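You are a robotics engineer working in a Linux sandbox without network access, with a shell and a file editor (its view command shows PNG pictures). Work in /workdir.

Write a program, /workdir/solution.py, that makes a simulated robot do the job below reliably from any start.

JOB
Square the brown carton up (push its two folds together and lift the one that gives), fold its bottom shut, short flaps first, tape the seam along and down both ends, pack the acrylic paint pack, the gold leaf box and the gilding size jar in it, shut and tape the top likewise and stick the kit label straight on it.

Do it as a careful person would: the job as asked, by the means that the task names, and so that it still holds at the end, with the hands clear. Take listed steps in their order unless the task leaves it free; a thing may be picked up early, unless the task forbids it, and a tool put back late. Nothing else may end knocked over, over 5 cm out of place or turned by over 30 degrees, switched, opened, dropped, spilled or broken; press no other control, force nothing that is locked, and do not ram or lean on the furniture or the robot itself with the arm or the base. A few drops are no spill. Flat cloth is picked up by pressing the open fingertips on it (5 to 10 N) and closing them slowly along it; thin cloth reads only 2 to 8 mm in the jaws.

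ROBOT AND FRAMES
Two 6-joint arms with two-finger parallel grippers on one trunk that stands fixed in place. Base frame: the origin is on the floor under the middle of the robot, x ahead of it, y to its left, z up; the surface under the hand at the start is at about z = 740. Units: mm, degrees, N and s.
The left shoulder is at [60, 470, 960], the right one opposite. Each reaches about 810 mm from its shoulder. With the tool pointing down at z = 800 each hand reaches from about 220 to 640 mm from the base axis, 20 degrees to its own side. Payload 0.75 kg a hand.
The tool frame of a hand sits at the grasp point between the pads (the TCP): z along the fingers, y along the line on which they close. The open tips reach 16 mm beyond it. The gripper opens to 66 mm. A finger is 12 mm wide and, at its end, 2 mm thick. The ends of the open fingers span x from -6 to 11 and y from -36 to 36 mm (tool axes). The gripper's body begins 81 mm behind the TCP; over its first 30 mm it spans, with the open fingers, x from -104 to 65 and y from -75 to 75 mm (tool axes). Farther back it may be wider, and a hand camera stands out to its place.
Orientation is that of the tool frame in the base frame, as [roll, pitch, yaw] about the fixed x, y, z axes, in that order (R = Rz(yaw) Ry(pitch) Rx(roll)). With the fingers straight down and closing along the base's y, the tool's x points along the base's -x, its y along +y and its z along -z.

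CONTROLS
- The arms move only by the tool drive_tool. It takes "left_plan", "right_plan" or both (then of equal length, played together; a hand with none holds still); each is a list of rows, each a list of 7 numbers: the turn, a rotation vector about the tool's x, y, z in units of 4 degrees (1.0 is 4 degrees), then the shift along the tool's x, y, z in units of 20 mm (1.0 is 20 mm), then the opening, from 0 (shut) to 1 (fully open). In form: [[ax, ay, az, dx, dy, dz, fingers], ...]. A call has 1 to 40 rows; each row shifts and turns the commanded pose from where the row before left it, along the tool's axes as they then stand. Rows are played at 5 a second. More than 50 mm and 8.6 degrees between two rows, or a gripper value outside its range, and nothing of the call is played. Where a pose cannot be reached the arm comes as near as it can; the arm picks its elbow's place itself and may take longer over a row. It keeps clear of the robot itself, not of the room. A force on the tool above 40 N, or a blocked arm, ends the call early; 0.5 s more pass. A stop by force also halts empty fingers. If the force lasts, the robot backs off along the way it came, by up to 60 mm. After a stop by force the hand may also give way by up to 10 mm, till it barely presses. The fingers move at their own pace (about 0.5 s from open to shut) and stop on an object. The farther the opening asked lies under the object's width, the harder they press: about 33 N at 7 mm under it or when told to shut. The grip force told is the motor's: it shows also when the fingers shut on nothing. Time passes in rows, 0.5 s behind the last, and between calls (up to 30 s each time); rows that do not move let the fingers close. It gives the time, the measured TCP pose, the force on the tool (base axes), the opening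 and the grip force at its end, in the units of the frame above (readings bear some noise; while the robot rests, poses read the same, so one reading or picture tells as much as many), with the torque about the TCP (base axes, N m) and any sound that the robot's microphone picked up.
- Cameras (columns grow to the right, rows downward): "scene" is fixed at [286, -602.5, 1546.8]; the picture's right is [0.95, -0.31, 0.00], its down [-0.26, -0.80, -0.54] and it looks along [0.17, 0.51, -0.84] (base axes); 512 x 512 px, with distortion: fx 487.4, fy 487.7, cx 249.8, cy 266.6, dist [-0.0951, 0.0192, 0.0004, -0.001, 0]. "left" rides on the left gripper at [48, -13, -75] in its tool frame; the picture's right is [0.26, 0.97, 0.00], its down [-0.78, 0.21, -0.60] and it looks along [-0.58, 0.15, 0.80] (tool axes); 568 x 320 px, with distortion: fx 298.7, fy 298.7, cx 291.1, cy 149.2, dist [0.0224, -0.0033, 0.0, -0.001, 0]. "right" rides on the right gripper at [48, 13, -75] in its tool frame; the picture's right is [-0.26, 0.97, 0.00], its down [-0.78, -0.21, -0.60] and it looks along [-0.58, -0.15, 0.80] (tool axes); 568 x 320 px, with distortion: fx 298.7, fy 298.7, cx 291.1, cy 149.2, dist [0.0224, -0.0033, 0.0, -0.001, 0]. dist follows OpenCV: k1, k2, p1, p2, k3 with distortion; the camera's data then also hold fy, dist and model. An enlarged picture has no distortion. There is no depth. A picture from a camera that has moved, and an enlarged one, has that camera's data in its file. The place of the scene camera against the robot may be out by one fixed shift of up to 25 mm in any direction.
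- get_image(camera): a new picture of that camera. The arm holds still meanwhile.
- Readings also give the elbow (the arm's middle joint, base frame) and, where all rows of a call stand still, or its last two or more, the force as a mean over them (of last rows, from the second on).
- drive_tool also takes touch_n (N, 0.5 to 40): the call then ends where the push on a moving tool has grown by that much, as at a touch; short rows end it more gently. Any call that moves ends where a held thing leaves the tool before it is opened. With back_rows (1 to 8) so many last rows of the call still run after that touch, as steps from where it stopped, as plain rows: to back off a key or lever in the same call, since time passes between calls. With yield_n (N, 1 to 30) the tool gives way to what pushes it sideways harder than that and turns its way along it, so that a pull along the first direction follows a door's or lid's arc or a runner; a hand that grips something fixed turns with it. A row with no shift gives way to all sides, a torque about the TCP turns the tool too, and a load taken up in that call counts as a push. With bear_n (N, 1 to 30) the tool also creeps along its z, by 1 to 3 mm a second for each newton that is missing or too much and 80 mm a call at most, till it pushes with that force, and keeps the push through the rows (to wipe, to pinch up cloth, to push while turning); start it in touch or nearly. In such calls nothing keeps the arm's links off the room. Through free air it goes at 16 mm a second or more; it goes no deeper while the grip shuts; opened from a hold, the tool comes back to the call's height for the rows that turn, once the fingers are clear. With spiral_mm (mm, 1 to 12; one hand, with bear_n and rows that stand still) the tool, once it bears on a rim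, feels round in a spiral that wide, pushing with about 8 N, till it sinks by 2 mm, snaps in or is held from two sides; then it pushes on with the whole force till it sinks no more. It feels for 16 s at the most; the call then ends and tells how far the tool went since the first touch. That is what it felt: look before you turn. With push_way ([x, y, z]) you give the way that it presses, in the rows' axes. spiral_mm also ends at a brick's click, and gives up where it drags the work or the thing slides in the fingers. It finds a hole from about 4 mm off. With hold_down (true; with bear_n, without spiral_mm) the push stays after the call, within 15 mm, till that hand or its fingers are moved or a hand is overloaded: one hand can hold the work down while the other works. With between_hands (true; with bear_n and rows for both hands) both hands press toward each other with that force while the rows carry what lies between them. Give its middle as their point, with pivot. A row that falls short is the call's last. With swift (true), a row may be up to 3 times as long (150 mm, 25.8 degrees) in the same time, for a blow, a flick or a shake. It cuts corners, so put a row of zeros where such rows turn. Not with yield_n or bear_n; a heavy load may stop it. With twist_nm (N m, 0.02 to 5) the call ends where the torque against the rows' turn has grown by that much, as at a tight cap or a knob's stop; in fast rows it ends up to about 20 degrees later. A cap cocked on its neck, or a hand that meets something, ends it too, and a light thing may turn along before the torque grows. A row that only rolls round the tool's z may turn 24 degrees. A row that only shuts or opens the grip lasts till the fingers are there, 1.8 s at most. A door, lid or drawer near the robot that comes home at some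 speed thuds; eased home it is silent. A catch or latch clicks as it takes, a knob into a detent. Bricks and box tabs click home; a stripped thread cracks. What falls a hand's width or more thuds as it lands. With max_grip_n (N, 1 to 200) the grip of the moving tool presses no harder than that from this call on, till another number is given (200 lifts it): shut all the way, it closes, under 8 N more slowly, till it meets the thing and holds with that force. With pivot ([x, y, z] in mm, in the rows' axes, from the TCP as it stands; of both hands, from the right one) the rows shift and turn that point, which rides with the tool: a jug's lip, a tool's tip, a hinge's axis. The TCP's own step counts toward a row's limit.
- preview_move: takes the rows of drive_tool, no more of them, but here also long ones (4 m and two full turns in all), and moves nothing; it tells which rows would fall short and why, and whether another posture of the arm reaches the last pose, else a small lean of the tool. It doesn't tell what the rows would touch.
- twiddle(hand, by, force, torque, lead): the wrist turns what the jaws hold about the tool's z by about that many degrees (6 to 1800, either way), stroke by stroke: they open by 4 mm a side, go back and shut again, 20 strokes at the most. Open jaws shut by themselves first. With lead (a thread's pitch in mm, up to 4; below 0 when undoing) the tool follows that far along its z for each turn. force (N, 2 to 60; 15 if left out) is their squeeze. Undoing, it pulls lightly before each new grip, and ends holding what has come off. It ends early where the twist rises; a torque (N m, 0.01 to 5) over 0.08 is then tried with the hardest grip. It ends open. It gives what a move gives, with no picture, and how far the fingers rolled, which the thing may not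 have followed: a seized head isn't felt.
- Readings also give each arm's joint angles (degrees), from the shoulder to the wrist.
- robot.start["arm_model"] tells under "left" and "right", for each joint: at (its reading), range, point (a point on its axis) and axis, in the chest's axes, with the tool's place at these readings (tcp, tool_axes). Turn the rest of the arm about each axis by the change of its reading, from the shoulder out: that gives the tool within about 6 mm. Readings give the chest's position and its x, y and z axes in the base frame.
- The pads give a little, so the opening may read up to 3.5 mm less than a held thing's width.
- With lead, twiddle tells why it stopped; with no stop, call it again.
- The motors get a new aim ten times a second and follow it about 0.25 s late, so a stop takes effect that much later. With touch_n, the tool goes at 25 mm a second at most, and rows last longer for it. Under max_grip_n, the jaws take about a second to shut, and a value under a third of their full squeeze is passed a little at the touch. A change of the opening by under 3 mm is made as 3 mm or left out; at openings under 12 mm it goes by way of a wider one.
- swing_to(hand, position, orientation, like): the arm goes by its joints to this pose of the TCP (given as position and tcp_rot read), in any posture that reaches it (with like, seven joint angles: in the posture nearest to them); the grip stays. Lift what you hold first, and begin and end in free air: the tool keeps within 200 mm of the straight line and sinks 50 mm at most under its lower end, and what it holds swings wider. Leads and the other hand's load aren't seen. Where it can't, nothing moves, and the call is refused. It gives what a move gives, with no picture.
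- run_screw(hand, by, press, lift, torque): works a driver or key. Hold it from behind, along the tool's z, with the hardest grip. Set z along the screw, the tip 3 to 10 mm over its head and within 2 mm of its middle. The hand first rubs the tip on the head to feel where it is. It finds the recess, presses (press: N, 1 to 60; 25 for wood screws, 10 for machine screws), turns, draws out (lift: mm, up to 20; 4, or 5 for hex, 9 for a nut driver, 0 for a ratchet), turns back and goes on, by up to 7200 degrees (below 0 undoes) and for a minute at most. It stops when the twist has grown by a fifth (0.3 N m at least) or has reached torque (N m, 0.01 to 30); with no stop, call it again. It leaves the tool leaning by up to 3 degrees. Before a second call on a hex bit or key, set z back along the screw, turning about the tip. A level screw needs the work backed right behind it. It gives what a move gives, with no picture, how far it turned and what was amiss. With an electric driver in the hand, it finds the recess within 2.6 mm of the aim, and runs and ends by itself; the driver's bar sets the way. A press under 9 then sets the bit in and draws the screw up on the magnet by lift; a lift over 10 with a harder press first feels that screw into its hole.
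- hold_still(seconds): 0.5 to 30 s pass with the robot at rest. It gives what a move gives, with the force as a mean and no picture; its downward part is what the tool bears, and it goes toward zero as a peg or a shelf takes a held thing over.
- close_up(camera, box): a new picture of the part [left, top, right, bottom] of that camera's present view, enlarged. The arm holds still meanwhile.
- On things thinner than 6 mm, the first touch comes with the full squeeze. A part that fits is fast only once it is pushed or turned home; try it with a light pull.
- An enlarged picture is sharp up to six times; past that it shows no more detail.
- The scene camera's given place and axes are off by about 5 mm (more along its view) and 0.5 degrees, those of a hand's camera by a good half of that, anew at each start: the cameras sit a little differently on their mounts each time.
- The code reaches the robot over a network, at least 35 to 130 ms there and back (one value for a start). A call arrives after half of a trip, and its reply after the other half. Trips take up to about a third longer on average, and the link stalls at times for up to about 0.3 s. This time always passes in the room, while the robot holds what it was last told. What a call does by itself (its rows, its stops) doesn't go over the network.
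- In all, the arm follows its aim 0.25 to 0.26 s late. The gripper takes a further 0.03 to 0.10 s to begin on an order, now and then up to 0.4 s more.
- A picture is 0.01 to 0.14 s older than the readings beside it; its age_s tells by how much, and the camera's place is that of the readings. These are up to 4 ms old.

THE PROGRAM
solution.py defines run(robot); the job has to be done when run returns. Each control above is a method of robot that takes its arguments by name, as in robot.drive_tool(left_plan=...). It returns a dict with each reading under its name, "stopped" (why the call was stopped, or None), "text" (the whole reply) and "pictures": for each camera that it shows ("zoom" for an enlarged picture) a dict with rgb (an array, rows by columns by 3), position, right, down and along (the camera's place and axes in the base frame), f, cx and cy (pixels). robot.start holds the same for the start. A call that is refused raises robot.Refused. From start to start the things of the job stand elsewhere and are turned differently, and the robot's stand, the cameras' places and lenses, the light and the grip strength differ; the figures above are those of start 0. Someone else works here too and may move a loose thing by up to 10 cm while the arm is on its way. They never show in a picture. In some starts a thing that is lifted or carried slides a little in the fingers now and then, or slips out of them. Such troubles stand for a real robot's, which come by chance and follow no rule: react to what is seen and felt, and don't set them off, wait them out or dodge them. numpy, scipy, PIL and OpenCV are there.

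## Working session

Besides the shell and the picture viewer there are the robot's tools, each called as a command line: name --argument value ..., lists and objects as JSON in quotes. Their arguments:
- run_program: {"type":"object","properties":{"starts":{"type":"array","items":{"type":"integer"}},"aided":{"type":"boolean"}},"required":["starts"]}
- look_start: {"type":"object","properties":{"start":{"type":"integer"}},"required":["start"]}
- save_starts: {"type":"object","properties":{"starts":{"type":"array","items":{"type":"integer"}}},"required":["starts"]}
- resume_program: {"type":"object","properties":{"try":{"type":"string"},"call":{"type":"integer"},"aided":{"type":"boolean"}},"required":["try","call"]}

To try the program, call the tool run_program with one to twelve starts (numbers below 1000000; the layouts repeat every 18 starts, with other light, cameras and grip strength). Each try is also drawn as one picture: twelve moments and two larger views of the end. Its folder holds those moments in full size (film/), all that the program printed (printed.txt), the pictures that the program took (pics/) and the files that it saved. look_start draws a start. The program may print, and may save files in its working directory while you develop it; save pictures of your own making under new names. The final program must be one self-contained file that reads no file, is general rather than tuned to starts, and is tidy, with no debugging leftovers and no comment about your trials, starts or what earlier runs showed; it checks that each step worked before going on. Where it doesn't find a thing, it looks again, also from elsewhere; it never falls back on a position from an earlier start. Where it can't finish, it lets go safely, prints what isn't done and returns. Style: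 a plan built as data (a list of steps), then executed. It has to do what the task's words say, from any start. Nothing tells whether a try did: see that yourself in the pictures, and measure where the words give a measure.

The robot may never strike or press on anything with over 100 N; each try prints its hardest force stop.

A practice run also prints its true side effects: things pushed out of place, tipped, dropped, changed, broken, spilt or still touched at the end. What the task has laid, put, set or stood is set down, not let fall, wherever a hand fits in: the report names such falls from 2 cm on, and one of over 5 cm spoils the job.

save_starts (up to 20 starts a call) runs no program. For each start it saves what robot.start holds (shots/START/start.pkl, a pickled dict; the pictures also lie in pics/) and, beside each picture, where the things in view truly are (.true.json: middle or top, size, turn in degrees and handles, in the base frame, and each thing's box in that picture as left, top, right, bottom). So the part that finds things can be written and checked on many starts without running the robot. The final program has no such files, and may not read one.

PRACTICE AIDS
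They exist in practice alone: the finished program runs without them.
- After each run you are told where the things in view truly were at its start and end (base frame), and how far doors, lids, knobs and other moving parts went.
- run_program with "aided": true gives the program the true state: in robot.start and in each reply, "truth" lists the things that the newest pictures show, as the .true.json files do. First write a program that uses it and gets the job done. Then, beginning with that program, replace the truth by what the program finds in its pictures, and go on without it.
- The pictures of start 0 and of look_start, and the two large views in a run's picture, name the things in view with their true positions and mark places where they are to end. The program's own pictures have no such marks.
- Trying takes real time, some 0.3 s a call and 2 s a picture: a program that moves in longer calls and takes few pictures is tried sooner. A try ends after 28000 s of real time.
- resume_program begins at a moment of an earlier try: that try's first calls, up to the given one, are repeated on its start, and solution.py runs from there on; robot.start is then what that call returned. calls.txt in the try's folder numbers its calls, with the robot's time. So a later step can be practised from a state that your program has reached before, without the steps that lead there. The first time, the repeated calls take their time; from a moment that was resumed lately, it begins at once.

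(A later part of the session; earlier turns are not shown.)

```bash
cd /workdir; cat dev/vis0.py; cat dev/lib1.py
```

```text
from scipy.optimize import least_squares
L,W,HS,HL,FL,TH=210.,150.,94.,101.,75.,3.5
FW={'long':204.,'short':142.}
WALLS=('front','right','back','left')
def carton(p,R,ang,top=(0,0,0,0),bot=(0,0,0,0),dims=None):
    """panels (centre, axes, half sizes); frame: origin mid of the front wall's inner face, x along it to the right, y into the carton, z to the top"""
    L_,W_,HS_,HL_,FL_,TH_,FWL,FWS=dims if dims is not None else (L,W,HS,HL,FL,TH,FW['long'],FW['short'])
    d=A(math.cos(math.radians(ang)),math.sin(math.radians(ang)),0)
    c=[A(-L_/2,0,0),A(L_/2,0,0),A(L_/2,0,0)+W_*d,A(-L_/2,0,0)+W_*d]
    C,Ax,S=[],[],[]
    for i in range(4):
        a,b=c[i],c[(i+1)%4]; t=unit(b-a); n=np.cross(t,Z); m=(a+b)/2
        h=(HS_ if i%2 else HL_)/2; w=(FWS if i%2 else FWL)/2
        C.append(m+n*TH_/2); Ax.append(np.column_stack([t,n,Z])); S.append(((W_ if i%2 else L_)/2,TH_/2,h))
        for s,f in((1,top[i]),(-1,bot[i])):
            f=math.radians(f); e=s*Z*math.cos(f)-n*math.sin(f); o=n*math.cos(f)+s*Z*math.sin(f)
            C.append(m+s*h*Z+e*FL_/2+o*TH_/2); Ax.append(np.column_stack([t,o,e])); S.append((w,TH_/2,FL_/2))
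    return np.array(C)@R.T+p,R@np.array(Ax),np.array(S)
def flat_pose(c,yaw):
    x=Rz(yaw)@X; return A(c[0],c[1],740+TH),np.column_stack([x,Z,np.cross(x,Z)])
def hits(o,D,boxes):
    """distance along each ray D from o to each box (inf: missed)"""
    C,Ax,S=boxes
    oo=np.einsum('bij,bi->bj',Ax,o-C); dd=np.einsum('bij,ni->nbj',Ax,D); dd[np.abs(dd)<1e-9]=1e-9
    t1=(-S-oo)/dd; t2=(S-oo)/dd; lo=np.minimum(t1,t2).max(-1); hi=np.maximum(t1,t2).min(-1)
    return np.where((lo<=hi)&(lo>0),lo,np.inf)
def edge_samples(boxes,gap=12):
    I,U,T=[],[],[]
    for i,s in enumerate(boxes[2]):
        for k in range(3):
            if s[k]<5: continue
            n=max(2,int(2*s[k]/gap)); j,l=[a for a in range(3) if a!=k]
            for a in(-1,1):
                for b in(-1,1):
                    u=np.zeros((n,3)); u[:,k]=(np.arange(n)+.5)/n*2-1; u[:,j]=a; u[:,l]=b
                    I+=[i]*n; U.append(u); T+=[k]*n
    return np.array(I),np.vstack(U),np.array(T)
def at(boxes,I,U): return boxes[0][I]+np.einsum('nij,nj->ni',boxes[1][I],U*boxes[2][I])
def outline(pic,boxes,gap=12):
    I,U,T=edge_samples(boxes,gap); P=at(boxes,I,U); o=pic['position']; D=P-o
    side=np.cross(boxes[1][I,:,T],D); side/=np.linalg.norm(side,axis=1)[:,None]
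    side*=np.sign(np.einsum('ni,ni->n',side,P-boxes[0][I]))[:,None]
    keep=np.isinf(hits(o,D+side*.05,boxes).min(1))&np.isinf(hits(o,D+side*3,boxes).min(1))&(D@pic['along']>20)
    uv=project(pic,P); n=project(pic,P+side)-uv
    t=project(pic,P+boxes[1][I,:,T])-uv; m=np.stack([t[:,1],-t[:,0]],1); m/=np.linalg.norm(m,axis=1)[:,None]+1e-9
    m*=np.sign((m*n).sum(1))[:,None]
    H,Wd=pic['rgb'].shape[:2]; keep&=(uv>3).all(1)&(uv[:,0]<Wd-4)&(uv[:,1]<H-4)
    return I[keep],U[keep],uv[keep],m[keep]
def warm(rgb,sig=.8):
    f=cv2.GaussianBlur(rgb.astype(np.float32),(0,0),sig)
    return (f[...,0]-f[...,2])/(f.sum(-1)+30)
def finger_mask(pic,h,g,grow=7):
    m=np.zeros(pic['rgb'].shape[:2],np.uint8); cam=dict(pic,position=CAM_P[h],right=CAM_R[h][:,0],down=CAM_R[h][:,1],along=CAM_R[h][:,2],dist=None)
    for s in(-1,1):
        o=33*g; P=[(x,s*(o+y),16) for x in(-6,7) for y in(0,2)]+[(x,s*(o+y),-48) for x in(-26,26) for y in(6,26)]
        cv2.fillConvexPoly(m,cv2.convexHull(np.round(project(cam,np.array(P))).astype(np.int32)),1)
    return cv2.dilate(m,np.ones((2*grow+1,2*grow+1),np.uint8))>0
def find_edges(f,mask,uv,n,r):
    s=np.arange(-r-3,r+3.01,.5); q=(uv[:,None]+n[:,None]*s[None,:,None]).astype(np.float32)
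    v=cv2.remap(f,q[...,0],q[...,1],cv2.INTER_LINEAR,borderMode=cv2.BORDER_REPLICATE)
    bad=cv2.remap(mask.astype(np.uint8),q[...,0],q[...,1],cv2.INTER_NEAREST,borderValue=1)>0
    k=np.r_[np.ones(4),0,-np.ones(4)].astype(np.float32)/4
    g=cv2.filter2D(v,-1,k[None]); g[cv2.dilate(bad.astype(np.uint8),np.ones((1,7),np.uint8))>0]=0; g[:,:5]=0; g[:,-5:]=0
    j=np.argmax(g*(1-.4*(s/(r+3))**2),1).clip(1,len(s)-2); i=np.arange(len(j))
    a,b,c=g[i,j-1],g[i,j],g[i,j+1]; den=a-2*b+c
    off=s[j]+.5*np.clip(np.where(den<-1e-6,.5*(a-c)/np.minimum(den,-1e-6),0),-1,1)
    return off,np.where((a>0)&(c>0),b,0)
def moved(pic,x,about=None):
    Q=Rot.from_rotvec(np.radians(x[3:6])).as_matrix(); c=pic['position'] if about is None else about
    return dict(pic,position=c+Q@(pic['position']-c)+x[:3],right=Q@pic['right'],down=Q@pic['down'],along=Q@pic['along'])
def locate_cam(pic,boxes,mask,radii=(40,25,12,6,3,2),sig=A(15,15,15,3,3,3)):
    f=warm(pic['rgb']); x=np.zeros(6)
    lin=cv2.GaussianBlur(pic['rgb'].astype(np.float32),(0,0),.6); lin=(lin[...,0]-lin[...,2])/400
    for r in radii:
        I,U,uv,n=outline(moved(pic,x),boxes,8); off,st=find_edges(f if r>3 else lin,mask,uv,n,r); ok=st>.04
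        P=at(boxes,I,U)[ok]; tgt=(uv+n*off[:,None])[ok]; n=n[ok]; sc=max(.4,r/6)
        res=lambda x: np.r_[((project(moved(pic,x),P)-tgt)*n).sum(1)/sc,x/sig]
        s=least_squares(res,x,loss='cauchy'); x=s.x
    e=s.fun[:-6]*sc
    return x,np.linalg.inv(s.jac.T@s.jac),(np.abs(e)<1).sum(),len(ok),np.median(np.abs(e)),(I[ok],U[ok],tgt,n)
def joints(h,q):
    s=SG[h]; ax=[s*Z]; pt=[SH[h]]; R=Rz(s*q[0]); ax.append(R@Y); pt.append(SH[h]); R=R@Ry(q[1]); e=SH[h]+R@A(59.55,0,300); ax.append(R@Y); pt.append(e)
    R=R@Ry(q[2]); w=e+R@A(0,0,300); ax.append(s*R@Z); pt.append(w); R=R@Rz(s*q[3]); ax.append(R@Y); pt.append(w); R=R@Ry(q[4]); ax.append(s*R@Z); pt.append(w); R=R@Rz(s*q[5])
    return np.array(ax),np.array(pt),R,w+R@A(0,0,199.8)
def grav(h,q):
    ax,pt,R,p=joints(h,q)
    ms=[(1,.79,pt[1]*.3+pt[2]*.7),(2,.32,pt[2]*.65+pt[3]*.35),(3,.41,pt[2]*.15+pt[3]*.85),(4,.12,pt[3]+R@A(0,0,45)),(5,.85,pt[3]+R@A(-12,0,105))]
    return np.array([sum(ax[j]@np.cross((c-pt[j])/1e3,A(0,0,-9.81*m)) for k,m,c in ms if k>=j) for j in range(6)])
def ikn(h,p,R,near):
    best=None
    for f in(False,True):
        q=ik(h,p,R,f)
        if q is None: return None
        q[[3,5]]+=360*np.round((near-q)[[3,5]]/360)
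        if best is None or np.abs(q-near).sum()<np.abs(best-near).sum(): best=q
    return best
SAG=A(0,.145,.125,.5,.35,0); FRIC=A(.18,.65,.4,.12,.12,.25)
CAL={8:{'right':A(-0.45,-0.49,0.79,0.71,-0.83,-1.02),'left':A(-0.82,-0.12,0.14,2.3,0.44,1.24)},13:{'right':A(-0.52,-0.89,1.04,0.73,-0.91,-0.36),'left':A(0.55,0.19,-0.46,-3.3,2.12,1.6)}}
HANDS=('left','right')
COMP=A(.66,.115,.126,.4,.7,2.7)
class Bot2(Bot):
    """poses are true poses"""
    def __init__(s,robot,cal,state=None):
        Bot.__init__(s,robot); s.dq=cal; s.took(robot.start)
        s.qd={h:s.q(h) for h in HANDS}; s.dir={h:np.zeros(6) for h in HANDS}; s.bias={h:np.zeros(6) for h in HANDS}
        s.aim={h:s.true(h) for h in HANDS}; s.calls=0; s.force={h:np.zeros(3) for h in HANDS}; s.rec=[]; s.point={h:A(0,0,16) for h in HANDS}; s.com={h:A(0,0,0) for h in HANDS}; s.weight={h:0 for h in HANDS}
        if state: s.__dict__.update(state)
    def state(s): return {k:getattr(s,k) for k in('qd','dir','bias','aim','cmd','g','force','point','com','weight')}
    def q(s,h):
        q=np.delete(s.last[h+'_joint angles'],2); r=ikn(h,*s.pose(h),q)
        return r if r is not None and np.abs(r-q).max()<.3 else q
    def true(s,h):
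        q=s.q(h); p,R=s.pose(h); p0,R0=fk(h,q); p1,R1=fk(h,q+s.dq[h]); return p+p1-p0,R1@R0.T@R
    def solve(s,h,p,R):
        q=ikn(h,p,R,s.qd[h]+s.dq[h])
        if not okq(q): raise RuntimeError(f'unreachable {h} {p} {R[:,2]} {q}')
        return q-s.dq[h]
    def command(s,h,p,R): return s.command_q(h,s.solve(h,p,R)+s.dq[h])
    def command_q(s,h,q):
        p,R=fk(h,q); q=q-s.dq[h]; s.dir[h]=np.clip(s.dir[h]+(q-s.qd[h])/.15,-1,1); s.qd[h]=q; s.aim[h]=(p,R)
        ax,pt,R,p=joints(h,q); tau=np.cross(ax,(p+R@s.point[h]-pt)/1e3)@s.force[h]+np.cross(ax,(p+R@s.com[h]-pt)/1e3)@Z*s.weight[h]
        return fk(h,q-SAG*grav(h,q)+FRIC*s.dir[h]+s.bias[h]+COMP*tau)
    def path(s,h,p=None,R=None,g=None,step=25,deg=6,n=None): return s.line(h,p,R,g,step,deg,n,start=s.aim[h])
    def run(s,paths,**k):
        r=s.play({h:[(*s.command(h,p,R),g) for p,R,g in v] for h,v in paths.items()},**k)
        s.rec.append({h:dict(q=s.q(h),qc=ikn(h,*s.cmd[h],s.q(h)),qd=s.qd[h],F=A(*r[h+'_force']),T=A(*r[h+'_wrist_torque']),ff=s.force[h].copy()) for h in HANDS})
        if r['stopped']:
            for h in paths: s.aim[h]=s.true(h); s.qd[h]=s.q(h)
            if 'touch_n' not in k: cart(s,'stop'); s.say('stop'); raise RuntimeError('stopped')
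        return r
    def go(s,h,p=None,R=None,g=None,step=25,deg=6,n=None,**k): return s.run({h:s.path(h,p,R,g,step,deg,n)},**k)
    def both(s,l,r,step=25,deg=6,n=None,**k):
        n=n or max(len(s.path(h,*a,step=step,deg=deg)) for h,a in zip(HANDS,(l,r)))
        return s.run({h:s.path(h,*a,n=n) for h,a in zip(HANDS,(l,r))},**k)
    def jump(s,h,p,R,flip=None):
        qs=[q for q in(ik(h,p,R,f) for f in((False,True) if flip is None else (flip,))) if okq(q,2)]
        if not qs: raise RuntimeError(f'unreachable {h} {p} {ik(h,p,R)}')
        q=min(qs,key=lambda q:abs(q[3])+.3*abs(q[5]))-s.dq[h]
        s.dir[h]=np.clip(q-s.qd[h],-1,1); s.qd[h]=q; s.bias[h]*=0
        return s.swing(h,*s.command(h,A(*p),R),like=[float(x) for x in np.insert(q,2,0)])
    def settle(s,*hs,tol=1.,n=4):
        for _ in range(n):
            todo=[h for h in hs if np.linalg.norm(s.true(h)[0]-s.aim[h][0])>tol]
            if not todo: break
            for h in todo:
                e=s.qd[h]-s.q(h); s.bias[h]+=e; s.dir[h]=np.clip(s.dir[h]+e/.15,-1,1)
            s.run({h:s.path(h,n=1) for h in todo})
    def tip(s,h): p,R=s.true(h); return p+16*R[:,2]
    def say(s,tag,*hs):
        for h in hs or HANDS:
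            p,R=s.true(h); print(f"{tag} {h[0]} t={s.last['time']:.0f} tip",s.tip(h),'err',p-s.aim[h][0],'F',A(*s.last[h+'_force']),'w',s.last[h+'_gripper_width'])
    def box(s,tag=''):
        T=s.truth; c=T.get('brown carton'); f=lambda n:T.get('brown carton '+n,{}).get('now','-')
        print(tag,'CARTON',c and (c['centre'],c['yaw'],c['tilt']),'walls',[f(w+' wall') for w in WALLS[1:]],'bot',[f(w+' bottom flap') for w in WALLS],'top',[f(w+' top flap') for w in WALLS])
def aimed(az,el,roll=0):
    """tool pointing to azimuth az, el degrees below level; roll 0: the bulky side up/forward"""
    return Rz(az)@Ry(el-90)@DOWN@Rz(roll)
def tipat(p,R,y=0): return A(*p)-R@A(0,y,16),R
def kabsch(P,Q):
    a,b=P.mean(0),Q.mean(0); U,_,Vt=np.linalg.svd((Q-b).T@(P-a)); R=U@np.diag([1,1,np.linalg.det(U@Vt)])@Vt
    return b-R@a,R
def true_carton(things):
    T={t['name']:t for t in things}; g=lambda n:T.get('brown carton'+n)
    an=[t['now'] if w!='back' else 180-t['now'] for w in WALLS[1:] if (t:=g(f' {w} wall'))]
    fl={e:[(g(f' {w} {e} flap') or {}).get('now',np.nan) for w in WALLS] for e in('top','bottom')}
    ang=an[0] if an else 90.
    C=carton(np.zeros(3),np.eye(3),ang,np.nan_to_num(fl['bottom']),np.nan_to_num(fl['top']))[0]; P,Q=[],[]
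    for i,w in enumerate(WALLS):
        for j,n in enumerate((f' {w} wall' if i else '',f' {w} bottom flap',f' {w} top flap')):
            if g(n): P.append(C[3*i+j]); Q.append(g(n)['centre'])
    if len(P)<3: return None
    p,R=kabsch(np.array(P),np.array(Q,float))
    return dict(p=p,R=R,ang=ang,top=A(*fl['top']),bot=A(*fl['bottom']),mid=p+R@A(75*math.cos(math.radians(ang)),75*math.sin(math.radians(ang)),0),res=np.abs(np.array(P)@R.T+p-Q).max())

def looker(b,h,C,T,g=1,jump=True,lifts=(0,12,20),low=755):
    best=None; C,T=A(*C),A(*T)
    for roll in range(0,360,15):
        for lift in lifts:
            a=unit(T-C); p,R=cam_pose(h,C,T,turn(a,roll)@(Z if abs(a[2])<.9 else X),lift)
            for f in(False,True):
                q=ik(h,p,R,f)
                if okq(q,5) and (hand_points(1)@R.T+p)[:,2].min()>low:
                    c=abs(q[3])*.5+abs(q[5])*.3-lift*3
                    if best is None or c<best[0]: best=(c,p,R,f)
    _,p,R,f=best; b.jump(h,p,R,f)
    if b.g[h]!=g: b.go(h,g=g,n=2)
def fixed(b,h,pic):
    tp,tR=b.true(h); rp,rR=b.pose(h); Q=tR@rR.T
    return dict(pic,position=tp+Q@(pic['position']-rp),right=Q@pic['right'],down=Q@pic['down'],along=Q@pic['along'])
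def resumed(robot,cal,grip=None):
    b=Bot2(robot,cal)
    for h in HANDS: b.g[h]=0 if b.last[h+'_grip_force']>5 or b.last[h+'_gripper_width']<3 else b.g[h]
    b.run({h:b.path(h,n=1) for h in HANDS},touch_n=.5) if 0 else None
    return b
def cart(b,tag='',pic=None):
    if pic: b.pic(pic)
    c=true_carton(b.last['truth'])
    if c is None: print(tag,'carton unseen'); return None
    R=c['R']; print(tag,f"t={b.last['time']:.0f} mid",c['mid'],'x',R[:,0]*100,'z',R[:,2]*100,'ang',c['ang'],'bot',c['bot'],'top',c['top'],'res %.1f'%c['res'])
    return c
```

```bash
cd /workdir; cat dev/col0.py dev/steps0.py dev/steps1.py dev/steps2.py
```

```text
def hexa(a,b,gap=7):
    """surface points of the solid between two quadrilaterals"""
    V=np.array([a,b],float); n=lambda d:np.linspace(0,1,int(np.linalg.norm(d,axis=-1).max()/gap)+2)
    u,v,w=np.meshgrid(n(V[:,[1,2]]-V[:,[0,3]]),n(V[:,[3,2]]-V[:,[0,1]]),n(V[1]-V[0]),indexing='ij')
    k=(u%1==0)|(v%1==0)|(w%1==0); u,v,w=(t[k][:,None] for t in(u,v,w))
    f=lambda Q:(1-u)*(1-v)*Q[0]+u*(1-v)*Q[1]+u*v*Q[2]+(1-u)*v*Q[3]
    return (1-w)*f(V[0])+w*f(V[1])
def quad(x0,x1,y0,y1,z): return [(x0,y0,z),(x1,y0,z),(x1,y1,z),(x0,y1,z)]
def hand_cloud(g,gap=7):
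    o=33*g; F=[]
    for s in(-1,1):
        F+=[hexa(quad(-6,9,s*o,s*(o+2),17),quad(-26,26,s*(o+6),s*(o+27),-50),gap),hexa(quad(-26,26,s*(o+6),s*(o+27),-50),quad(-26,26,s*(o+6),s*(o+27),-70),gap)]
    B=[hexa(quad(-30,30,-75,75,-70),quad(-30,30,-75,75,-97),gap),hexa(quad(-30,30,-35,35,-97),quad(-30,30,-30,30,-200),2*gap),
       hexa(quad(36,65,-27,27,-64),quad(30,65,-27,27,-92),gap),
       hexa([(-92,-21,-82),(-104,-21,-105),(-104,21,-105),(-92,21,-82)],[(-50,-21,-102),(-60,-21,-130),(-60,21,-130),(-50,21,-102)],gap),
       hexa(quad(-60,-30,-21,21,-105),quad(-60,-30,-21,21,-135),gap)]
    return np.vstack(F),np.vstack(B)
def gaps(P,boxes):
    C,Ax,S=boxes; d=np.abs(np.einsum('bij,nbi->nbj',Ax,P[:,None]-C))-S
    return np.linalg.norm(np.maximum(d,0),axis=2)+np.minimum(d.max(2),0)
def join(*bs): return tuple(np.concatenate(x) for x in zip(*bs))
def block(c,size,yaw=0): return np.array([c],float),Rz(yaw)[None],np.array([size],float)/2
def standing(mid,az,up=(0,0,0,0),dn=(0,0,0,0)): R=Rz(az); return carton(A(*mid)-75*R[:,1],R,90,up,dn)
def square13(b,over=132):
    RL=aimed(-80,54,80); RR=aimed(80,54,-80)
    b.jump('left',*tipat((378,-10,900),RL),flip=True); b.jump('right',*tipat((368,-390,900),RR),flip=True)
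    b.both((*tipat((390,-12,755),RL),0),(*tipat((390,-390,755),RR),0))
    b.pic('scene')
    b.settle(*HANDS)
    c=b.truth['brown carton']['centre'][1]
    pl,pr=A(390,c+105+1,742),A(385,c-255-1,750)
    b.both(tipat(pl+3*Y,RL),tipat(pr-3*Y,RR),n=4); b.settle(*HANDS,tol=.7)
    for F in(3,10,18,25):
        b.force['left']=A(0,-F,0); b.force['right']=A(0,F,0)
        r=b.both(tipat(pl,RL),tipat(pr,RR),n=2)
    def arc(th,out=0): t=math.radians(th); return A(pr[0],c-105-(150+out)*math.cos(t)-3,744.5+(150+out)*math.sin(t))
    for th,F in((4,25),(6,25),(11,18),(20,10),(30,6),(45,4),(60,3),(75,3),(88,3)):
        b.force['left']=A(0,-F,0); b.force['right']=A(0,F,0)
        b.both(tipat(pl,aimed(-80,54-max(0,th-40)*.17,80)),tipat(arc(th),RR),n=3)
    cart(b,'88')
    b.force['left']*=0
    b.force['right']=A(0,3,-10); b.go('right',*tipat(arc(88),RR),n=3)
    b.go('left',*tipat(pl+A(0,150,150),aimed(-80,44,80))); cart(b,'left off')
    for th,F in((100,10),(110,8),(120,6),(132,4)):
        b.force['right']=A(0,0,-F); b.go('right',*tipat(arc(th),RR),n=3); cart(b,th)
    b.took(b.r.hold_still(seconds=8)); cart(b,'held')
    b.force['right']*=0
    b.run({'right':[(*tipat(arc(th,1+(132-th)*.1),RR),0) for th in range(130,75,-4)]}); cart(b,'rel')
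    b.go('right',*tipat(arc(80,3)+A(0,-60,40),RR))
def squeeze_turn(b,c,grab,to,yaw,pitch,el0=0,el1=0,roll=0,F=8,g=.75,clear=915):
    """both hands press on the short walls, carry the carton's middle to `to`, turning it"""
    R=c['R']; e=R[:,0]*np.sign(R[1,0]); az=math.degrees(math.atan2(e[1],e[0])); half=105+3.5/math.sin(math.radians(c['ang'])); grab=grab*(R@Rz(c['ang'])@X)
    e=Rz(az)@X; mid=c['mid']
    def hands(m,Q,el,gap):
        out=[]
        for s in(1,-1):
            Rh=Q@aimed(az+(180 if s>0 else 0),el,-s*roll); out.append((*tipat(m+Q@(grab+s*e*(half+gap)),Rh),g))
        return out
    I=np.eye(3)
    for h,(p,R,_) in zip(HANDS,hands(mid+A(0,0,100),I,el0,50)): b.jump(h,p,R)
    b.both(*hands(mid,I,el0,15)); b.settle(*HANDS,tol=1.5)
    b.both(*hands(mid,I,el0,0),n=3)
    def push(Q,f): b.force['left']=-f*(Q@e); b.force['right']=f*(Q@e)
    push(I,F); b.both(*hands(mid,I,el0,0),n=3); cart(b,'held'); b.say('held')
    up=A(mid[0],mid[1],clear); b.both(*hands(up,I,0,0),step=15); cart(b,'up')
    for k in(.25,.5,.75,1):
        Q=Rz(yaw*k)@turn(e,pitch*k); push(Q,F); b.both(*hands(up+(A(to[0],to[1],clear)-up)*min(1,2*k),Q,0,0)); cart(b,k)
    b.both(*hands(A(*to),Q,0,0),step=10); cart(b,'down')
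    push(Q,0); b.both(*hands(A(*to),Q,0,0),n=2); b.both(*hands(A(*to),Q,0,40)); cart(b,'off')
def pickplace(b,h,p,yaw,to,yaw2,F=10):
    R,R2=down(yaw),down(yaw2); p,to=A(*p),A(*to)
    b.jump(h,p+120*Z,R); b.go(h,p+35*Z,R,1); b.settle(h); b.go(h,p,R); b.go(h,g=0,n=8,max_grip_n=F); b.say('pick',h); print(b.last[h+'_grip_force'])
    b.go(h,p+100*Z); b.go(h,to+100*Z,R2); b.go(h,to+5*Z,R2); b.settle(h); b.go(h,to,R2); b.go(h,g=1,n=3); b.go(h,to+120*Z)
def upright(c):
    R=c['R']; e=R[:,0]*np.sign(R[1,0]); az=math.degrees(math.atan2(e[1],e[0])); return c['mid'],az
def fold_pair(m,half,hz,az,r,el0,el1,g=0,roll=0,side=0):
    e=Rz(az)@X
    def hands(th,out=0,rr=r):
        t=math.radians(th); o=[]; k=min(1,max(0,th)/110)
        for s in(1,-1):
            d=-s*e*math.sin(t)+Z*math.cos(t); n=s*e*math.cos(t)+Z*math.sin(t)
            P=m+s*e*half+hz*Z+rr*d+(3.5+out)*n+side*s*np.cross(Z,e)
            o.append((*tipat(P,aimed(az+(180 if s>0 else 0),el0+(el1-el0)*k,roll)),g))
        return o
    return hands
def chain(h,poses,flip):
    q=ik(h,*poses[0][:2],flip); Q=[]
    for p in poses:
        q=None if q is None else ikn(h,p[0],p[1],q)
        if q is None: return None
        Q.append(q)
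    return np.array(Q)
def margin(h,poses):
    best=(-999,False,None)
    for f in(False,True):
        Q=chain(h,poses,f)
        if Q is None: continue
        m=min((Q-LO).min(),(HI-Q).min(),Q[:,2].min()-20,45-np.abs(np.diff(Q,axis=0)).max() if len(Q)>1 else 99)
        if m>best[0]: best=(m,f,Q)
    return best
def dense(keys,step=25,deg=8):
    out=[keys[0]]
    for a,c in zip(keys,keys[1:]):
        w=rv(a[1].T@c[1]); n=max(1,math.ceil(np.linalg.norm(c[0]-a[0])/step),math.ceil(np.linalg.norm(w)/deg))
        out+=[(a[0]+(c[0]-a[0])*i/n,a[1]@Rot.from_rotvec(np.radians(w)*i/n).as_matrix()) for i in range(1,n+1)]
    return out
def enter(b,h,keys):
    m,f,Q=margin(h,dense(keys)); print('margin',h,round(m),f)
    if m<0: print(Q); raise RuntimeError('no posture')
    b.jump(h,*keys[0][:2],flip=f)
KS=np.arange(1,9)/8
def stand_keys(mid,az0,to,az1,grab=22,el=32,rolls=(0,0),clear=925):
    half=111; e=Rz(az0)@X; up=A(*mid[:2],clear); top=A(*to[:2],clear); back=turn(e,-90)
    def hands(m,k,gap):
        Q=Rz((az1-az0)*k)@turn(e,90*k)
        return [tipat(m+Q@(grab*Z+25*np.cross(Z,e)+s*e*(half+gap)),Q@back@aimed(az0+(180 if s>0 else 0),el*max(0,2*k-1),r)) for s,r in zip((1,-1),rolls)],Q@e
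    K=[hands(mid+100*Z,0,40),hands(mid,0,15),hands(mid,0,0),hands(up,0,0)]
    K+=[hands(up+(top-up)*min(1,2*k),k,0) for k in KS]+[hands(A(*to),1,0),hands(A(*to),1,15),hands(A(*to)+40*Z,1,20)]
    return K
def best_rolls(make,opts=(0,180)):
    out=[]
    for i,h in enumerate(HANDS):
        ms=[margin(h,dense([k[0][i] for k in make((r,r))]))[0] for r in opts]; print(h,'rolls',A(*ms)); out.append(opts[int(np.argmax(ms))])
    return out
def carry(b,K,g=.75,F=8):
    for i,h in enumerate(HANDS): enter(b,h,[k[0][i] for k in K])
    go=lambda k,**kw: b.both(*[(*p,g) for p in k[0]],**kw)
    def push(k,f): b.force['left']=-f*k[1]; b.force['right']=f*k[1]
    go(K[1]); b.settle(*HANDS,tol=1.5); go(K[2],n=3); push(K[2],F); go(K[2],n=3); cart(b,'held')
    for k in K[3:-3]: push(k,F); go(k,step=15)
    cart(b,'turned'); go(K[-3],step=10); cart(b,'down'); push(K[-3],0); go(K[-3],n=2); go(K[-2]); go(K[-1]); cart(b,'off')
def flap_tip(m,n,half,hz,th,r,out=0):
    t=math.radians(th); d=-n*math.sin(t)+Z*math.cos(t); o=n*math.cos(t)+Z*math.sin(t)
    return m+n*half+hz*Z+r*d+(5.5+out)*o,o
def short_flaps(b,holds=(30,),top=138,el=64):
    c=cart(b,'stood','scene'); m,az=upright(c); e=Rz(az)@X; side=-15*(Rz(az-90)@X)
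    def H(th,r,out=0):
        o=[]; k=np.clip((th-30)/80,0,1)
        for s in(1,-1):
            p,n=flap_tip(m,s*e,105,47,th,r,out); o.append((*tipat(p+side,turn(e,-5*k)@aimed(az+(180 if s>0 else 0),40+(el-40)*k,90*s)),0))
        return o
    way=[(0,60,0),(15,60,0),(30,60,1),(45,60,2),(60,58,2),(75,55,3),(90,52,3),(105,48,4),(120,44,4),(top,42,5)]
    for i,h in enumerate(HANDS): p,R,_=H(0,60,30)[i]; enter(b,h,[(p+50*Z,R)]+[H(t,r)[i][:2] for t,r,_ in way])
    b.both(*H(0,60,30)); b.both(*H(0,60,8)); b.settle(*HANDS); cart(b,'near')
    def go(th,r,F,out=0):
        for h,s in zip(HANDS,(1,-1)): b.force[h]=-F*flap_tip(m,s*e,105,47,th,r)[1]
        b.both(*H(th,r,out),n=3)
    for w in way: go(*w); cart(b,w[0])
    for T in holds:
        go(*way[-2]); go(*way[-1]); b.say('in')
        for _ in range(max(1,T//30)): b.took(b.r.hold_still(seconds=min(30,T)))
        cart(b,'hold')
        for th,r,_ in way[:3:-1]: go(th,r,0,3)
        cart(b,'rel'); b.took(b.r.hold_still(seconds=5)); cart(b,'rel')
        if T!=holds[-1]:
            for w in way[5:]: go(*w)
    b.both(*H(45,60,70)); cart(b,'end','scene')
def pinch_turn(b,c,to,az1,h='right',side=1,F=15,lift=0):
    m,az=upright(c); top=m[2]+125.5
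    def at(m,a,dz=0,flip=0): return A(*m[:2],top-12+dz)+side*76.75*(Rz(a+90)@X),down(a+flip)
    ks=lambda f:[at(m,az,50,f)]+[at(m+(A(*to,0)-m)*k,az+(az1-az)*k,0,f) for k in np.linspace(0,1,13)]
    f=max((0,180),key=lambda f:margin(h,ks(f))[0]); K=ks(f); enter(b,h,K)
    b.go(h,g=.5,n=2); b.settle(h); b.go(h,*K[1],step=15); b.settle(h,n=2); cart(b,'at')
    b.go(h,g=0,n=6,max_grip_n=F); cart(b,'pinched'); b.say('',h)
    for i in(2,6,10): b.run({h:[(p+lift*Z,R,0) for p,R in dense([b.aim[h]]+K[i:i+4],10,4)[1:]]}); cart(b,i)
    b.settle(h,n=2); b.go(h,g=.5,n=3); b.go(h,K[-1][0]+60*Z); cart(b,'turned')
def seam(c):
    e=c['R'][:,0]*np.sign(c['R'][0,0]); az=math.degrees(math.atan2(e[1],e[0])); return c['mid'],az,Rz(az)@X,Rz(az+90)@X
def first_long(b,top=80,r=52):
    c=cart(b,'stood','scene'); m,az=upright(c); e=Rz(az)@X; n=Rz(az+90)@X
    R=down(az-90); P=m-25*n+50.5*Z; hinge=m+75*n+50.5*Z
    def B(th,roll,out=0):
        Q=turn(e,th); return hinge+Q@(r*Z+1.75*n+(100+out)*e),Q@aimed(az+180,0,roll)
    roll=max((0,180),key=lambda ro:margin('left',[B(t,ro) for t in range(0,top+1,10)])[0])
    enter(b,'left',[B(0,roll,60)]+[B(t,roll) for t in range(0,top+1,10)])
    enter(b,'right',[tipat(P+130*Z,R),tipat(P,R)]); b.go('right',*tipat(P+35*Z,R),1); b.settle('right',tol=.7)
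    b.force['right']=-2*Z; b.go('right',*tipat(P-8*Z,R),step=8); cart(b,'shorts')
    b.go('left',*B(0,roll,25),.4); b.settle('left'); b.go('left',*B(0,roll),step=10); b.go('left',g=0,n=6,max_grip_n=25); cart(b,'pinched')
    for t in range(20,top+1,20): b.run({'left':[(*B(k,roll),0) for k in np.linspace(t-16,t,5)]}); cart(b,t)
    b.force['right']*=0; b.go('right',*tipat(P+110*Z,R),step=15); cart(b,'right out')
    b.took(b.r.hold_still(seconds=5))
    b.run({'left':[(*B(k,roll),0) for k in np.linspace(top-4,top*.6,8)]}); b.go('left',g=.3,n=3); b.go('left',*B(top*.6,roll,70)); cart(b,'first')
def turn_bend(b,to,az1,top=62):
    h='right'; c=cart(b,'stood','scene'); m,az=upright(c)
    def at(m,a,dz=0,flip=0,th=0):
        e=Rz(a)@X; n=Rz(a-90)@X; Q=turn(e,-th); return m+75*n+50.5*Z+Q@((63+dz)*Z+1.75*n),Q@down(a+flip)
    m1=A(*to,m[2]); ks=lambda f:[at(m,az,50,f)]+[at(m+(m1-m)*k,az+(az1-az)*k,0,f) for k in np.linspace(0,1,25)]+[at(m1,az1,0,f,t) for t in np.linspace(4,top,15)]
    f=max((0,180),key=lambda f:margin(h,ks(f))[0]); K=ks(f); enter(b,h,K)
    b.go(h,g=.5,n=2); b.settle(h); b.go(h,*K[1],step=15); b.settle(h,n=2)
    b.go(h,g=0,n=6,max_grip_n=25); cart(b,'pinched')
    b.run({h:[(*k,0) for k in K[2:26]]}); b.settle(h,n=2); cart(b,'turned')
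    for i in(26,31,36): b.run({h:[(*k,0) for k in K[i:i+5]]}); cart(b,i)
    b.took(b.r.hold_still(seconds=6))
    b.run({h:[(*at(m1,az1,0,f,t),0) for t in np.linspace(top-3,top*.6,7)]}); b.go(h,g=.3,n=3); b.go(h,*at(m1,az1,60,f,top*.6)); cart(b,'second')
def close_both(b,s0=-35,el=21,g=.6,F=12):
    h='left'; m,az,e,n=seam(cart(b,'stood','scene')); R=aimed(az-90,el,180); top=m+s0*e+54*Z
    K=[tipat(top+l*n+z*Z,R) for l,z in((-32,95),(-32,62),(-28,40),(-20,20),(-12,6),(-10,2))]
    enter(b,h,K); b.go(h,g=g,n=2); b.settle(h)
    for k,f in zip(K[1:],(0,1,3,6,F)): b.force[h]=-f*Z; b.go(h,*k,n=5); cart(b,f)
    b.say('shut',h)
class Top:
    """frame on the carton's open end: s along the seam (to the left end), l across (to the near side), z over the long hinges"""
    def __init__(t,m,az): t.m=A(*m); t.az=az; t.R=Rz(az); t.e,t.n=t.R[:,0],t.R[:,1]
    def at(t,s,l,z): return t.m+t.R@A(s,l,z+50.5)
    def pinch(t,side,end,th,roll,out=0,r=52,pitch=28):
        Q=turn(t.e,side*th); R=Q@aimed(t.az+(180 if end>0 else 0),pitch,roll)
        return tipat(t.at(0,75*side,0)+Q@(r*Z+1.75*side*t.n+end*84*t.e)-out*R[:,2],R)
def top_of(c):
    e=c['R'][:,0]*np.sign(c['R'][:,0]@(Rz(120)@X)); return Top(c['mid'],math.degrees(math.atan2(e[1],e[0])))
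def second_long(b,to,az1,top=66):
    h='right'; T=top_of(cart(b,'stood','scene')); m1=A(*to,T.m[2])
    way=[Top(T.m+(m1-T.m)*k,T.az+(az1-T.az)*k) for k in np.linspace(0,1,16)]
    ks=lambda ro:[T.pinch(-1,-1,0,ro,60)]+[T.pinch(-1,-1,t,ro) for t in np.linspace(0,top,16)]+[w.pinch(-1,-1,top,ro) for w in way]+[way[-1].pinch(-1,-1,top,ro,60)]
    ro=max((0,180),key=lambda ro:margin(h,ks(ro))[0]); K=ks(ro); print('roll',ro)
    enter(b,h,K); b.go(h,*T.pinch(-1,-1,0,ro,25),.4); b.settle(h); b.go(h,*K[1],step=10); b.go(h,g=0,n=6,max_grip_n=25); cart(b,'pinched')
    for i in(2,7,12): b.run({h:[(*k,0) for k in K[i:i+5]]}); cart(b,i)
    p,R=b.true('left'); b.aim['left']=(p,R); b.go('left',g=.25,n=3); b.go('left',p-70*R[:,2]); cart(b,'left off')
    b.go('left',p-90*R[:,2]+80*Z)
    b.run({h:[(*k,0) for k in K[17:33]]}); b.settle(h,n=2); cart(b,'turned','scene')
    return K[-1]
def cover(b,out,s=62,el=48,off=-12,F=12):
    h='left'; T=top_of(cart(b,'stood')); R=aimed(T.az+180+off,el,0)
    K=[tipat(T.at(s,l,z),R) for l,z in((10,90),(10,52),(7,38),(2,27),(-2,12),(-2,3.5))]
    enter(b,h,K); b.go(h,g=1,n=3); b.settle(h)
    for k,f in zip(K[1:4],(0,1,2)): b.force[h]=-f*Z; b.go(h,*k,n=4); cart(b,f)
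    b.go('right',g=.2,n=3); b.go('right',*out); cart(b,'right off')
    for k,f in zip(K[4:],(5,F)): b.force[h]=-f*Z; b.go(h,*k,n=4); cart(b,f)
    b.say('shut',h); b.go('right',out[0]+80*Z-30*out[1][:,2])
```

```bash
cd /workdir; cat dev/gun0.py dev/gun1.py dev/tape0.py dev/e13.py dev/e14.py dev/e15.py
```

```text
ROLLER=A(141,-50,1); BLADE=A(129.5,-23.5,1)
def gun_grip(u=-32,el=65,w=-22.5): return tipat(A(u,-18,w),aimed(0,el))
def gun_axes(az,ang):
    """travel toward azimuth az; ang: angle of u from the travel direction, counted upward (-90: hanging)"""
    s=Rz(az)@X; u=s*math.cos(math.radians(ang))+Z*math.sin(math.radians(ang)); w=np.cross(Z,s); return np.column_stack([u,np.cross(w,u),w])
def gun_at(roller,Rg,grip): return A(*roller)+Rg@(grip[0]-ROLLER),Rg@grip[1]
def gunsay(b,tag,grip):
    g=b.truth.get('red tape gun'); p,R=b.true('right'); Rg=R@grip[1].T; c=p-Rg@grip[0]
    print(tag,'roller',c+Rg@ROLLER,'w',b.last['right_gripper_width'],'F',b.last['right_force'],'T',b.last['right_wrist_torque'],'slip',g and (Rg.T@(g['centre']-c),Rg.T@(g['handles'][0]-c)-A(-94,-18,0)), b.last.get('sound') or '')
GRIP=tipat(A(-32,-18,-22.5),aimed(0,65,180)); HELD=(GRIP[0]-A(3,0,0),GRIP[1])
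def gun_cloud():
    t=np.radians(np.arange(0,360,20)); ring=lambda c,r,ws:[(c[0]+r*math.cos(a),c[1]+r*math.sin(a),w) for a in t for w in ws]
    return np.array(ring((33,7.5),55,(-25,0,25))+ring((141,-50),12.5,(-27,0,27))+[(u,v,w) for u in range(-153,-20,19) for v in(-29,-7) for w in(-20,20)]+[(129.5,-23.5,w) for w in(-25,0,25)],float)
def take_gun(b,G,yaw,grip=GRIP):
    Rg=Rz(yaw); p,R=G+Rg@grip[0],Rg@grip[1]; h='right'
    enter(b,h,[(p-110*R[:,2],R),(p,R),(p+230*Z,R)]); b.pic('right')
    b.go(h,p-25*R[:,2],R,.55); b.settle(h); b.go(h,p,R,step=10); b.settle(h,n=1)
    b.go(h,g=0,n=4,max_grip_n=200); gunsay(b,'shut',grip)
    b.weight[h]=4; b.com[h]=grip[1].T@(A(5,-10,0)-grip[0]); b.point[h]=grip[1].T@(ROLLER-grip[0])
    b.go(h,p+40*Z,step=10); gunsay(b,'40',grip); b.go(h,p+230*Z,step=20); gunsay(b,'up',grip)
def gun_pose(T,s,z,a,l=0,grip=HELD): return gun_at(T.at(s,l,z+3.5),gun_axes(T.az,a),grip)
def smooth(h,poses,Q,point,soft,sq=6.):
    """joint path that keeps `point` (tool axes) on the poses' way and gives a little in the turn; soft: tool axis about which it gives most"""
    Q=np.array(Q,float); n=len(Q); D=np.kron(np.diff(np.eye(n),axis=0),np.diag([.3,.3,.3,1,.3,1]))/sq
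    for it in range(40):
        H=D.T@D+np.eye(6*n)*max(1e-3,.5**it); g=D.T@(D@Q.ravel()); cost=g@Q.ravel()
        for i,(p,R) in enumerate(poses):
            ax,pt,R1,p1=joints(h,Q[i]); P=p1+R1@point; w=R@soft; Wt=np.eye(3)/.7+np.outer(w,w)*(1/3-1/.7)
            J=np.vstack([np.radians(np.cross(ax,P-pt)).T/.1,Wt@ax.T]); r=np.r_[(P-p-R@point)/.1,Wt@rv(R1@R.T)]
            H[6*i:6*i+6,6*i:6*i+6]+=J.T@J; g[6*i:6*i+6]+=J.T@r; cost+=r@r
        d=-np.linalg.solve(H,g).reshape(n,6); Q+=d
        if np.abs(d).max()<.02: break
    return Q,cost
def stroke_joints(poses,grip=HELD):
    Q=[]
    for p,R in poses:
        q=ik('right',p,R); M=(Rz(q[0])@Ry(q[1]+q[2]+90-90)@Rz(90)).T@R; q5=math.degrees(math.atan2(M[0,2],M[2,2])); M=Ry(q5).T@M
        Q.append([*q[:3],90,q5,math.degrees(math.atan2(M[1,0],M[0,0]))])
    out=[smooth('right',poses,q,grip[1].T@(ROLLER-grip[0]),grip[1].T@Z) for q in(Q,[ik('right',*p) for p in poses])]
    print('costs',[round(c) for _,c in out])
    return min((o for o in out if all(okq(q,3) for q in o[0])),key=lambda o:o[1])[0]
def run_q(b,h,Q,F=None,**k):
    rows=[]
    for i,q in enumerate(Q):
        if F is not None: b.force[h]=F[i]
        rows.append((*b.command_q(h,q),b.g[h]))
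    r=b.play({h:rows},**k)
    if r['stopped']: cart(b,'stop'); b.say('stop'); raise RuntimeError('stopped')
    return r
def glide(b,h,q1):
    q0=b.qd[h]+b.dq[h]; n=int(max(np.abs(q1-q0)/A(2.5,2.5,2.5,4,4,4)))+1
    return run_q(b,h,[q0+(q1-q0)*k for k in np.arange(1,n+1)/n])
def stroke_way(d=40,fe=4,ft=8):
    """(s, z, gun angle, force along s, force down)"""
    r=12.5; h=108.5; arc=lambda c,ts,a,f:[(c+r*math.sin(math.radians(t)),r*math.cos(math.radians(t)),a,-f*math.sin(math.radians(t)),f*math.cos(math.radians(t))) for t in ts]
    W=[(-h-r-k,-d,-85,f,0) for k,f in((28,0),(18,0),(10,0),(4,0),(0,0),(0,fe/2),(0,fe),(0,fe))]
    W+=[(-h-r,z,-85+5*(-1-z/d),fe,0) for z in np.arange(-d+5,0,5)]+arc(-h,range(-90,1,15),-90,fe)
    W+=[(s,r,-90-5*(s+h)/140,0,ft) for s in np.arange(-h+8,32,8)]
    W+=[(s,r,-95-40*(s-30)/78,0,ft) for s in np.arange(34,h,4)]
    W+=[(s,z,-135-10*i/6,fs,fz) for i,(s,z,_,fs,fz) in enumerate(arc(h,range(0,91,15),0,fe))]
    W+=[(h+r,z,-145,-fe,0) for z in np.arange(-5,-d-6,-5)]
    return np.array(W)
seen=set()
def news(b):
    for t in b.last['truth']:
        if t['name'] not in seen and 'carton' not in t['name'] or 'tape' in t['name'] and 'gun' not in t['name']: seen.add(t['name']); print('NEW',t)

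def heard(b): return [l for l in b.last['text'].split('\n') if l.startswith('heard')]
def roll_on(b,T,W,Q,cuts,grip=GRIP):
    h='right'; F=[T.R@A(fs,0,-fz) for *_,fs,fz in W]
    for i,j in zip(cuts,cuts[1:]):
        r=run_q(b,h,Q[i:j],F[i:j]); c=true_carton(r['truth']); p,R=b.true(h); Rg=R@grip[1].T
        print(j,'want',W[j-1],'roller',T.R.T@(p+Rg@(ROLLER-grip[0])-T.at(0,0,3.5)),'F',T.R.T@r['right_force'],heard(b),'carton',T.R.T@(c['mid']-T.m),'%.1f'%(top_of(c).az-T.az),c['bot'][[0,2]]); news(b)
def stroke_keys(T):
    return [gun_pose(T,-190,60,-85),gun_pose(T,-150,-40,-85),gun_pose(T,-121,-40,-85),gun_pose(T,-121,0,-90),gun_pose(T,-108,12,-92),gun_pose(T,30,12,-95),gun_pose(T,108,12,-135),gun_pose(T,121,0,-145),gun_pose(T,121,-45,-145),gun_pose(T,121,-45,-110)]
def run(robot):
    b=Bot2(robot,CAL[13],pickle.load(open('/workdir/dev/s040.pkl','rb')))
    T=top_of(cart(b,'stood')); R=b.aim['left'][1]
    b.force['left']=-14*Z; b.go('left',*tipat(T.at(62,0,10),R),.55,n=5); cart(b,'narrow'); b.say('','left')
    b.force['left']=-18*Z; b.go('left',*tipat(T.at(62,0,9),R),n=2); cart(b,'more'); b.say('','left')
    take_gun(b,A(424,-516,769),10)
    T=top_of(cart(b,'stood','scene'))
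    K=dense(stroke_keys(T),12,3); Q=stroke_joints(K)
    q=A(-10,0,93,0,87,b.qd['right'][5]); glide(b,'right',q); q[5]=Q[0][5]; glide(b,'right',q); gunsay(b,'spun',HELD); glide(b,'right',Q[0]); b.pic('scene'); gunsay(b,'hang',HELD)
    b.go('right',*stroke_keys(T)[1]); b.settle('right'); b.zoom('scene',[150,150,350,350]); gunsay(b,'near',HELD); cart(b); b.pic('right')
    pickle.dump(b.state(),open('state.pkl','wb'))
def stroke_way(d=40,fe=4,ft=8):
    """(s, z, gun angle, force along s, force down)"""
    r=12.5; h=108.5; arc=lambda c,ts,a,f:[(c+r*math.sin(math.radians(t)),r*math.cos(math.radians(t)),a,-f*math.sin(math.radians(t)),f*math.cos(math.radians(t))) for t in ts]
    W=[(-h-r-k,-d,-85,f,0) for k,f in((28,0),(18,0),(10,0),(4,0),(0,0),(0,fe/2),(0,fe),(0,fe))]
    W+=[(-h-r,z,-85+5*(-1-z/d),fe,0) for z in np.arange(-d+5,0,5)]+arc(-h,range(-90,1,15),-90,fe)
    W+=[(s,r,-90-5*(s+h)/140,0,ft) for s in np.arange(-h+8,32,8)]
    W+=[(s,r,-95-40*(s-30)/78,0,ft) for s in np.arange(34,h,4)]
    W+=[(s,z,-135-10*i/6,fs,fz) for i,(s,z,_,fs,fz) in enumerate(arc(h,range(0,91,15),0,fe))]
    W+=[(h+r,z,-145,-fe,0) for z in np.arange(-5,-d-6,-5)]
    return np.array(W)
seen=set()
def news(b):
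    for t in b.last['truth']:
        if t['name'] not in seen and 'carton' not in t['name'] or 'tape' in t['name'] and 'gun' not in t['name']: seen.add(t['name']); print('NEW',t)
def run(robot):
    b=Bot2(robot,CAL[13],pickle.load(open('/workdir/dev/s042.pkl','rb'))); h='right'
    T=top_of(cart(b,'stood','scene')); W=stroke_way(); grip=GRIP
    Q=stroke_joints([gun_pose(T,s,z,a,0,grip) for s,z,a,_,_ in W],grip); F=[T.R@A(fs,0,-fz) for *_,fs,fz in W]
    seen.update(t['name'] for t in b.last['truth'])
    for i,j in((0,5),(5,8),(8,15),(15,22),(22,30),(30,36)):
        r=run_q(b,h,Q[i:j],F[i:j]); c=cart(b,j); p,R=b.true(h); Rg=R@grip[1].T
        print('   want',W[j-1],'roller',T.R.T@(p+Rg@(ROLLER-grip[0])-A(*c['mid'][:2],919.5)),'F',T.R.T@r['right_force'],r.get('sound')); news(b)
    print(r['text'])
    b.zoom('scene',[170,150,350,330]); b.pic('left'); news(b)
    pickle.dump(b.state(),open('state.pkl','wb'))
def run(robot):
    b=Bot2(robot,CAL[13],pickle.load(open('/workdir/dev/s043.pkl','rb'))); h='right'
    T=top_of(cart(b,'stood','scene')); W=stroke_way()[35:]; grip=GRIP; print([k for k in b.last])
    n=len(W); d=-W[-1,1]
    def cutrow(a,f,back=0):
        u=A(math.cos(math.radians(a)),math.sin(math.radians(a))); v=A(u[1],-u[0]); rel=-11.5*u+26.5*v
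        return (108.5+max(12.5,-rel[0])+back,-d-back/2,a,-f,0)
    W=np.vstack([W,[cutrow(a,4) for a in range(-142,-108,3)],[cutrow(-109,0,k) for k in range(0,61,6)]])
    Q=stroke_joints([gun_pose(T,s,z,a,0,grip) for s,z,a,_,_ in W],grip)
    seen.update(t['name'] for t in b.last['truth'])
    b.force['left']*=0; p,R=b.true('left'); b.go('left',*b.aim['left'],n=2); b.go('left',p+50*Z,R); cart(b,'left off')
    R=aimed(-98,50,0); P=T.at(10,-58,3.5); b.go('left',*tipat(P+40*Z,R),0); b.settle('left'); b.go('left',*tipat(P+6*Z,R)); b.force['left']=-12*Z; b.go('left',*tipat(P+6*Z,R),n=4); cart(b,'left on'); b.say('','left')
    roll_on(b,T,W,Q,[0,12,n-16,n-9,n-5,n]); b.zoom('scene',[130,130,330,330])
    roll_on(b,T,W,Q,[n,n+4,n+6,n+8,n+10,n+12,n+15,n+19,len(W)])
    b.zoom('scene',[130,130,330,330]); news(b)
    pickle.dump(b.state(),open('state.pkl','wb'))
```

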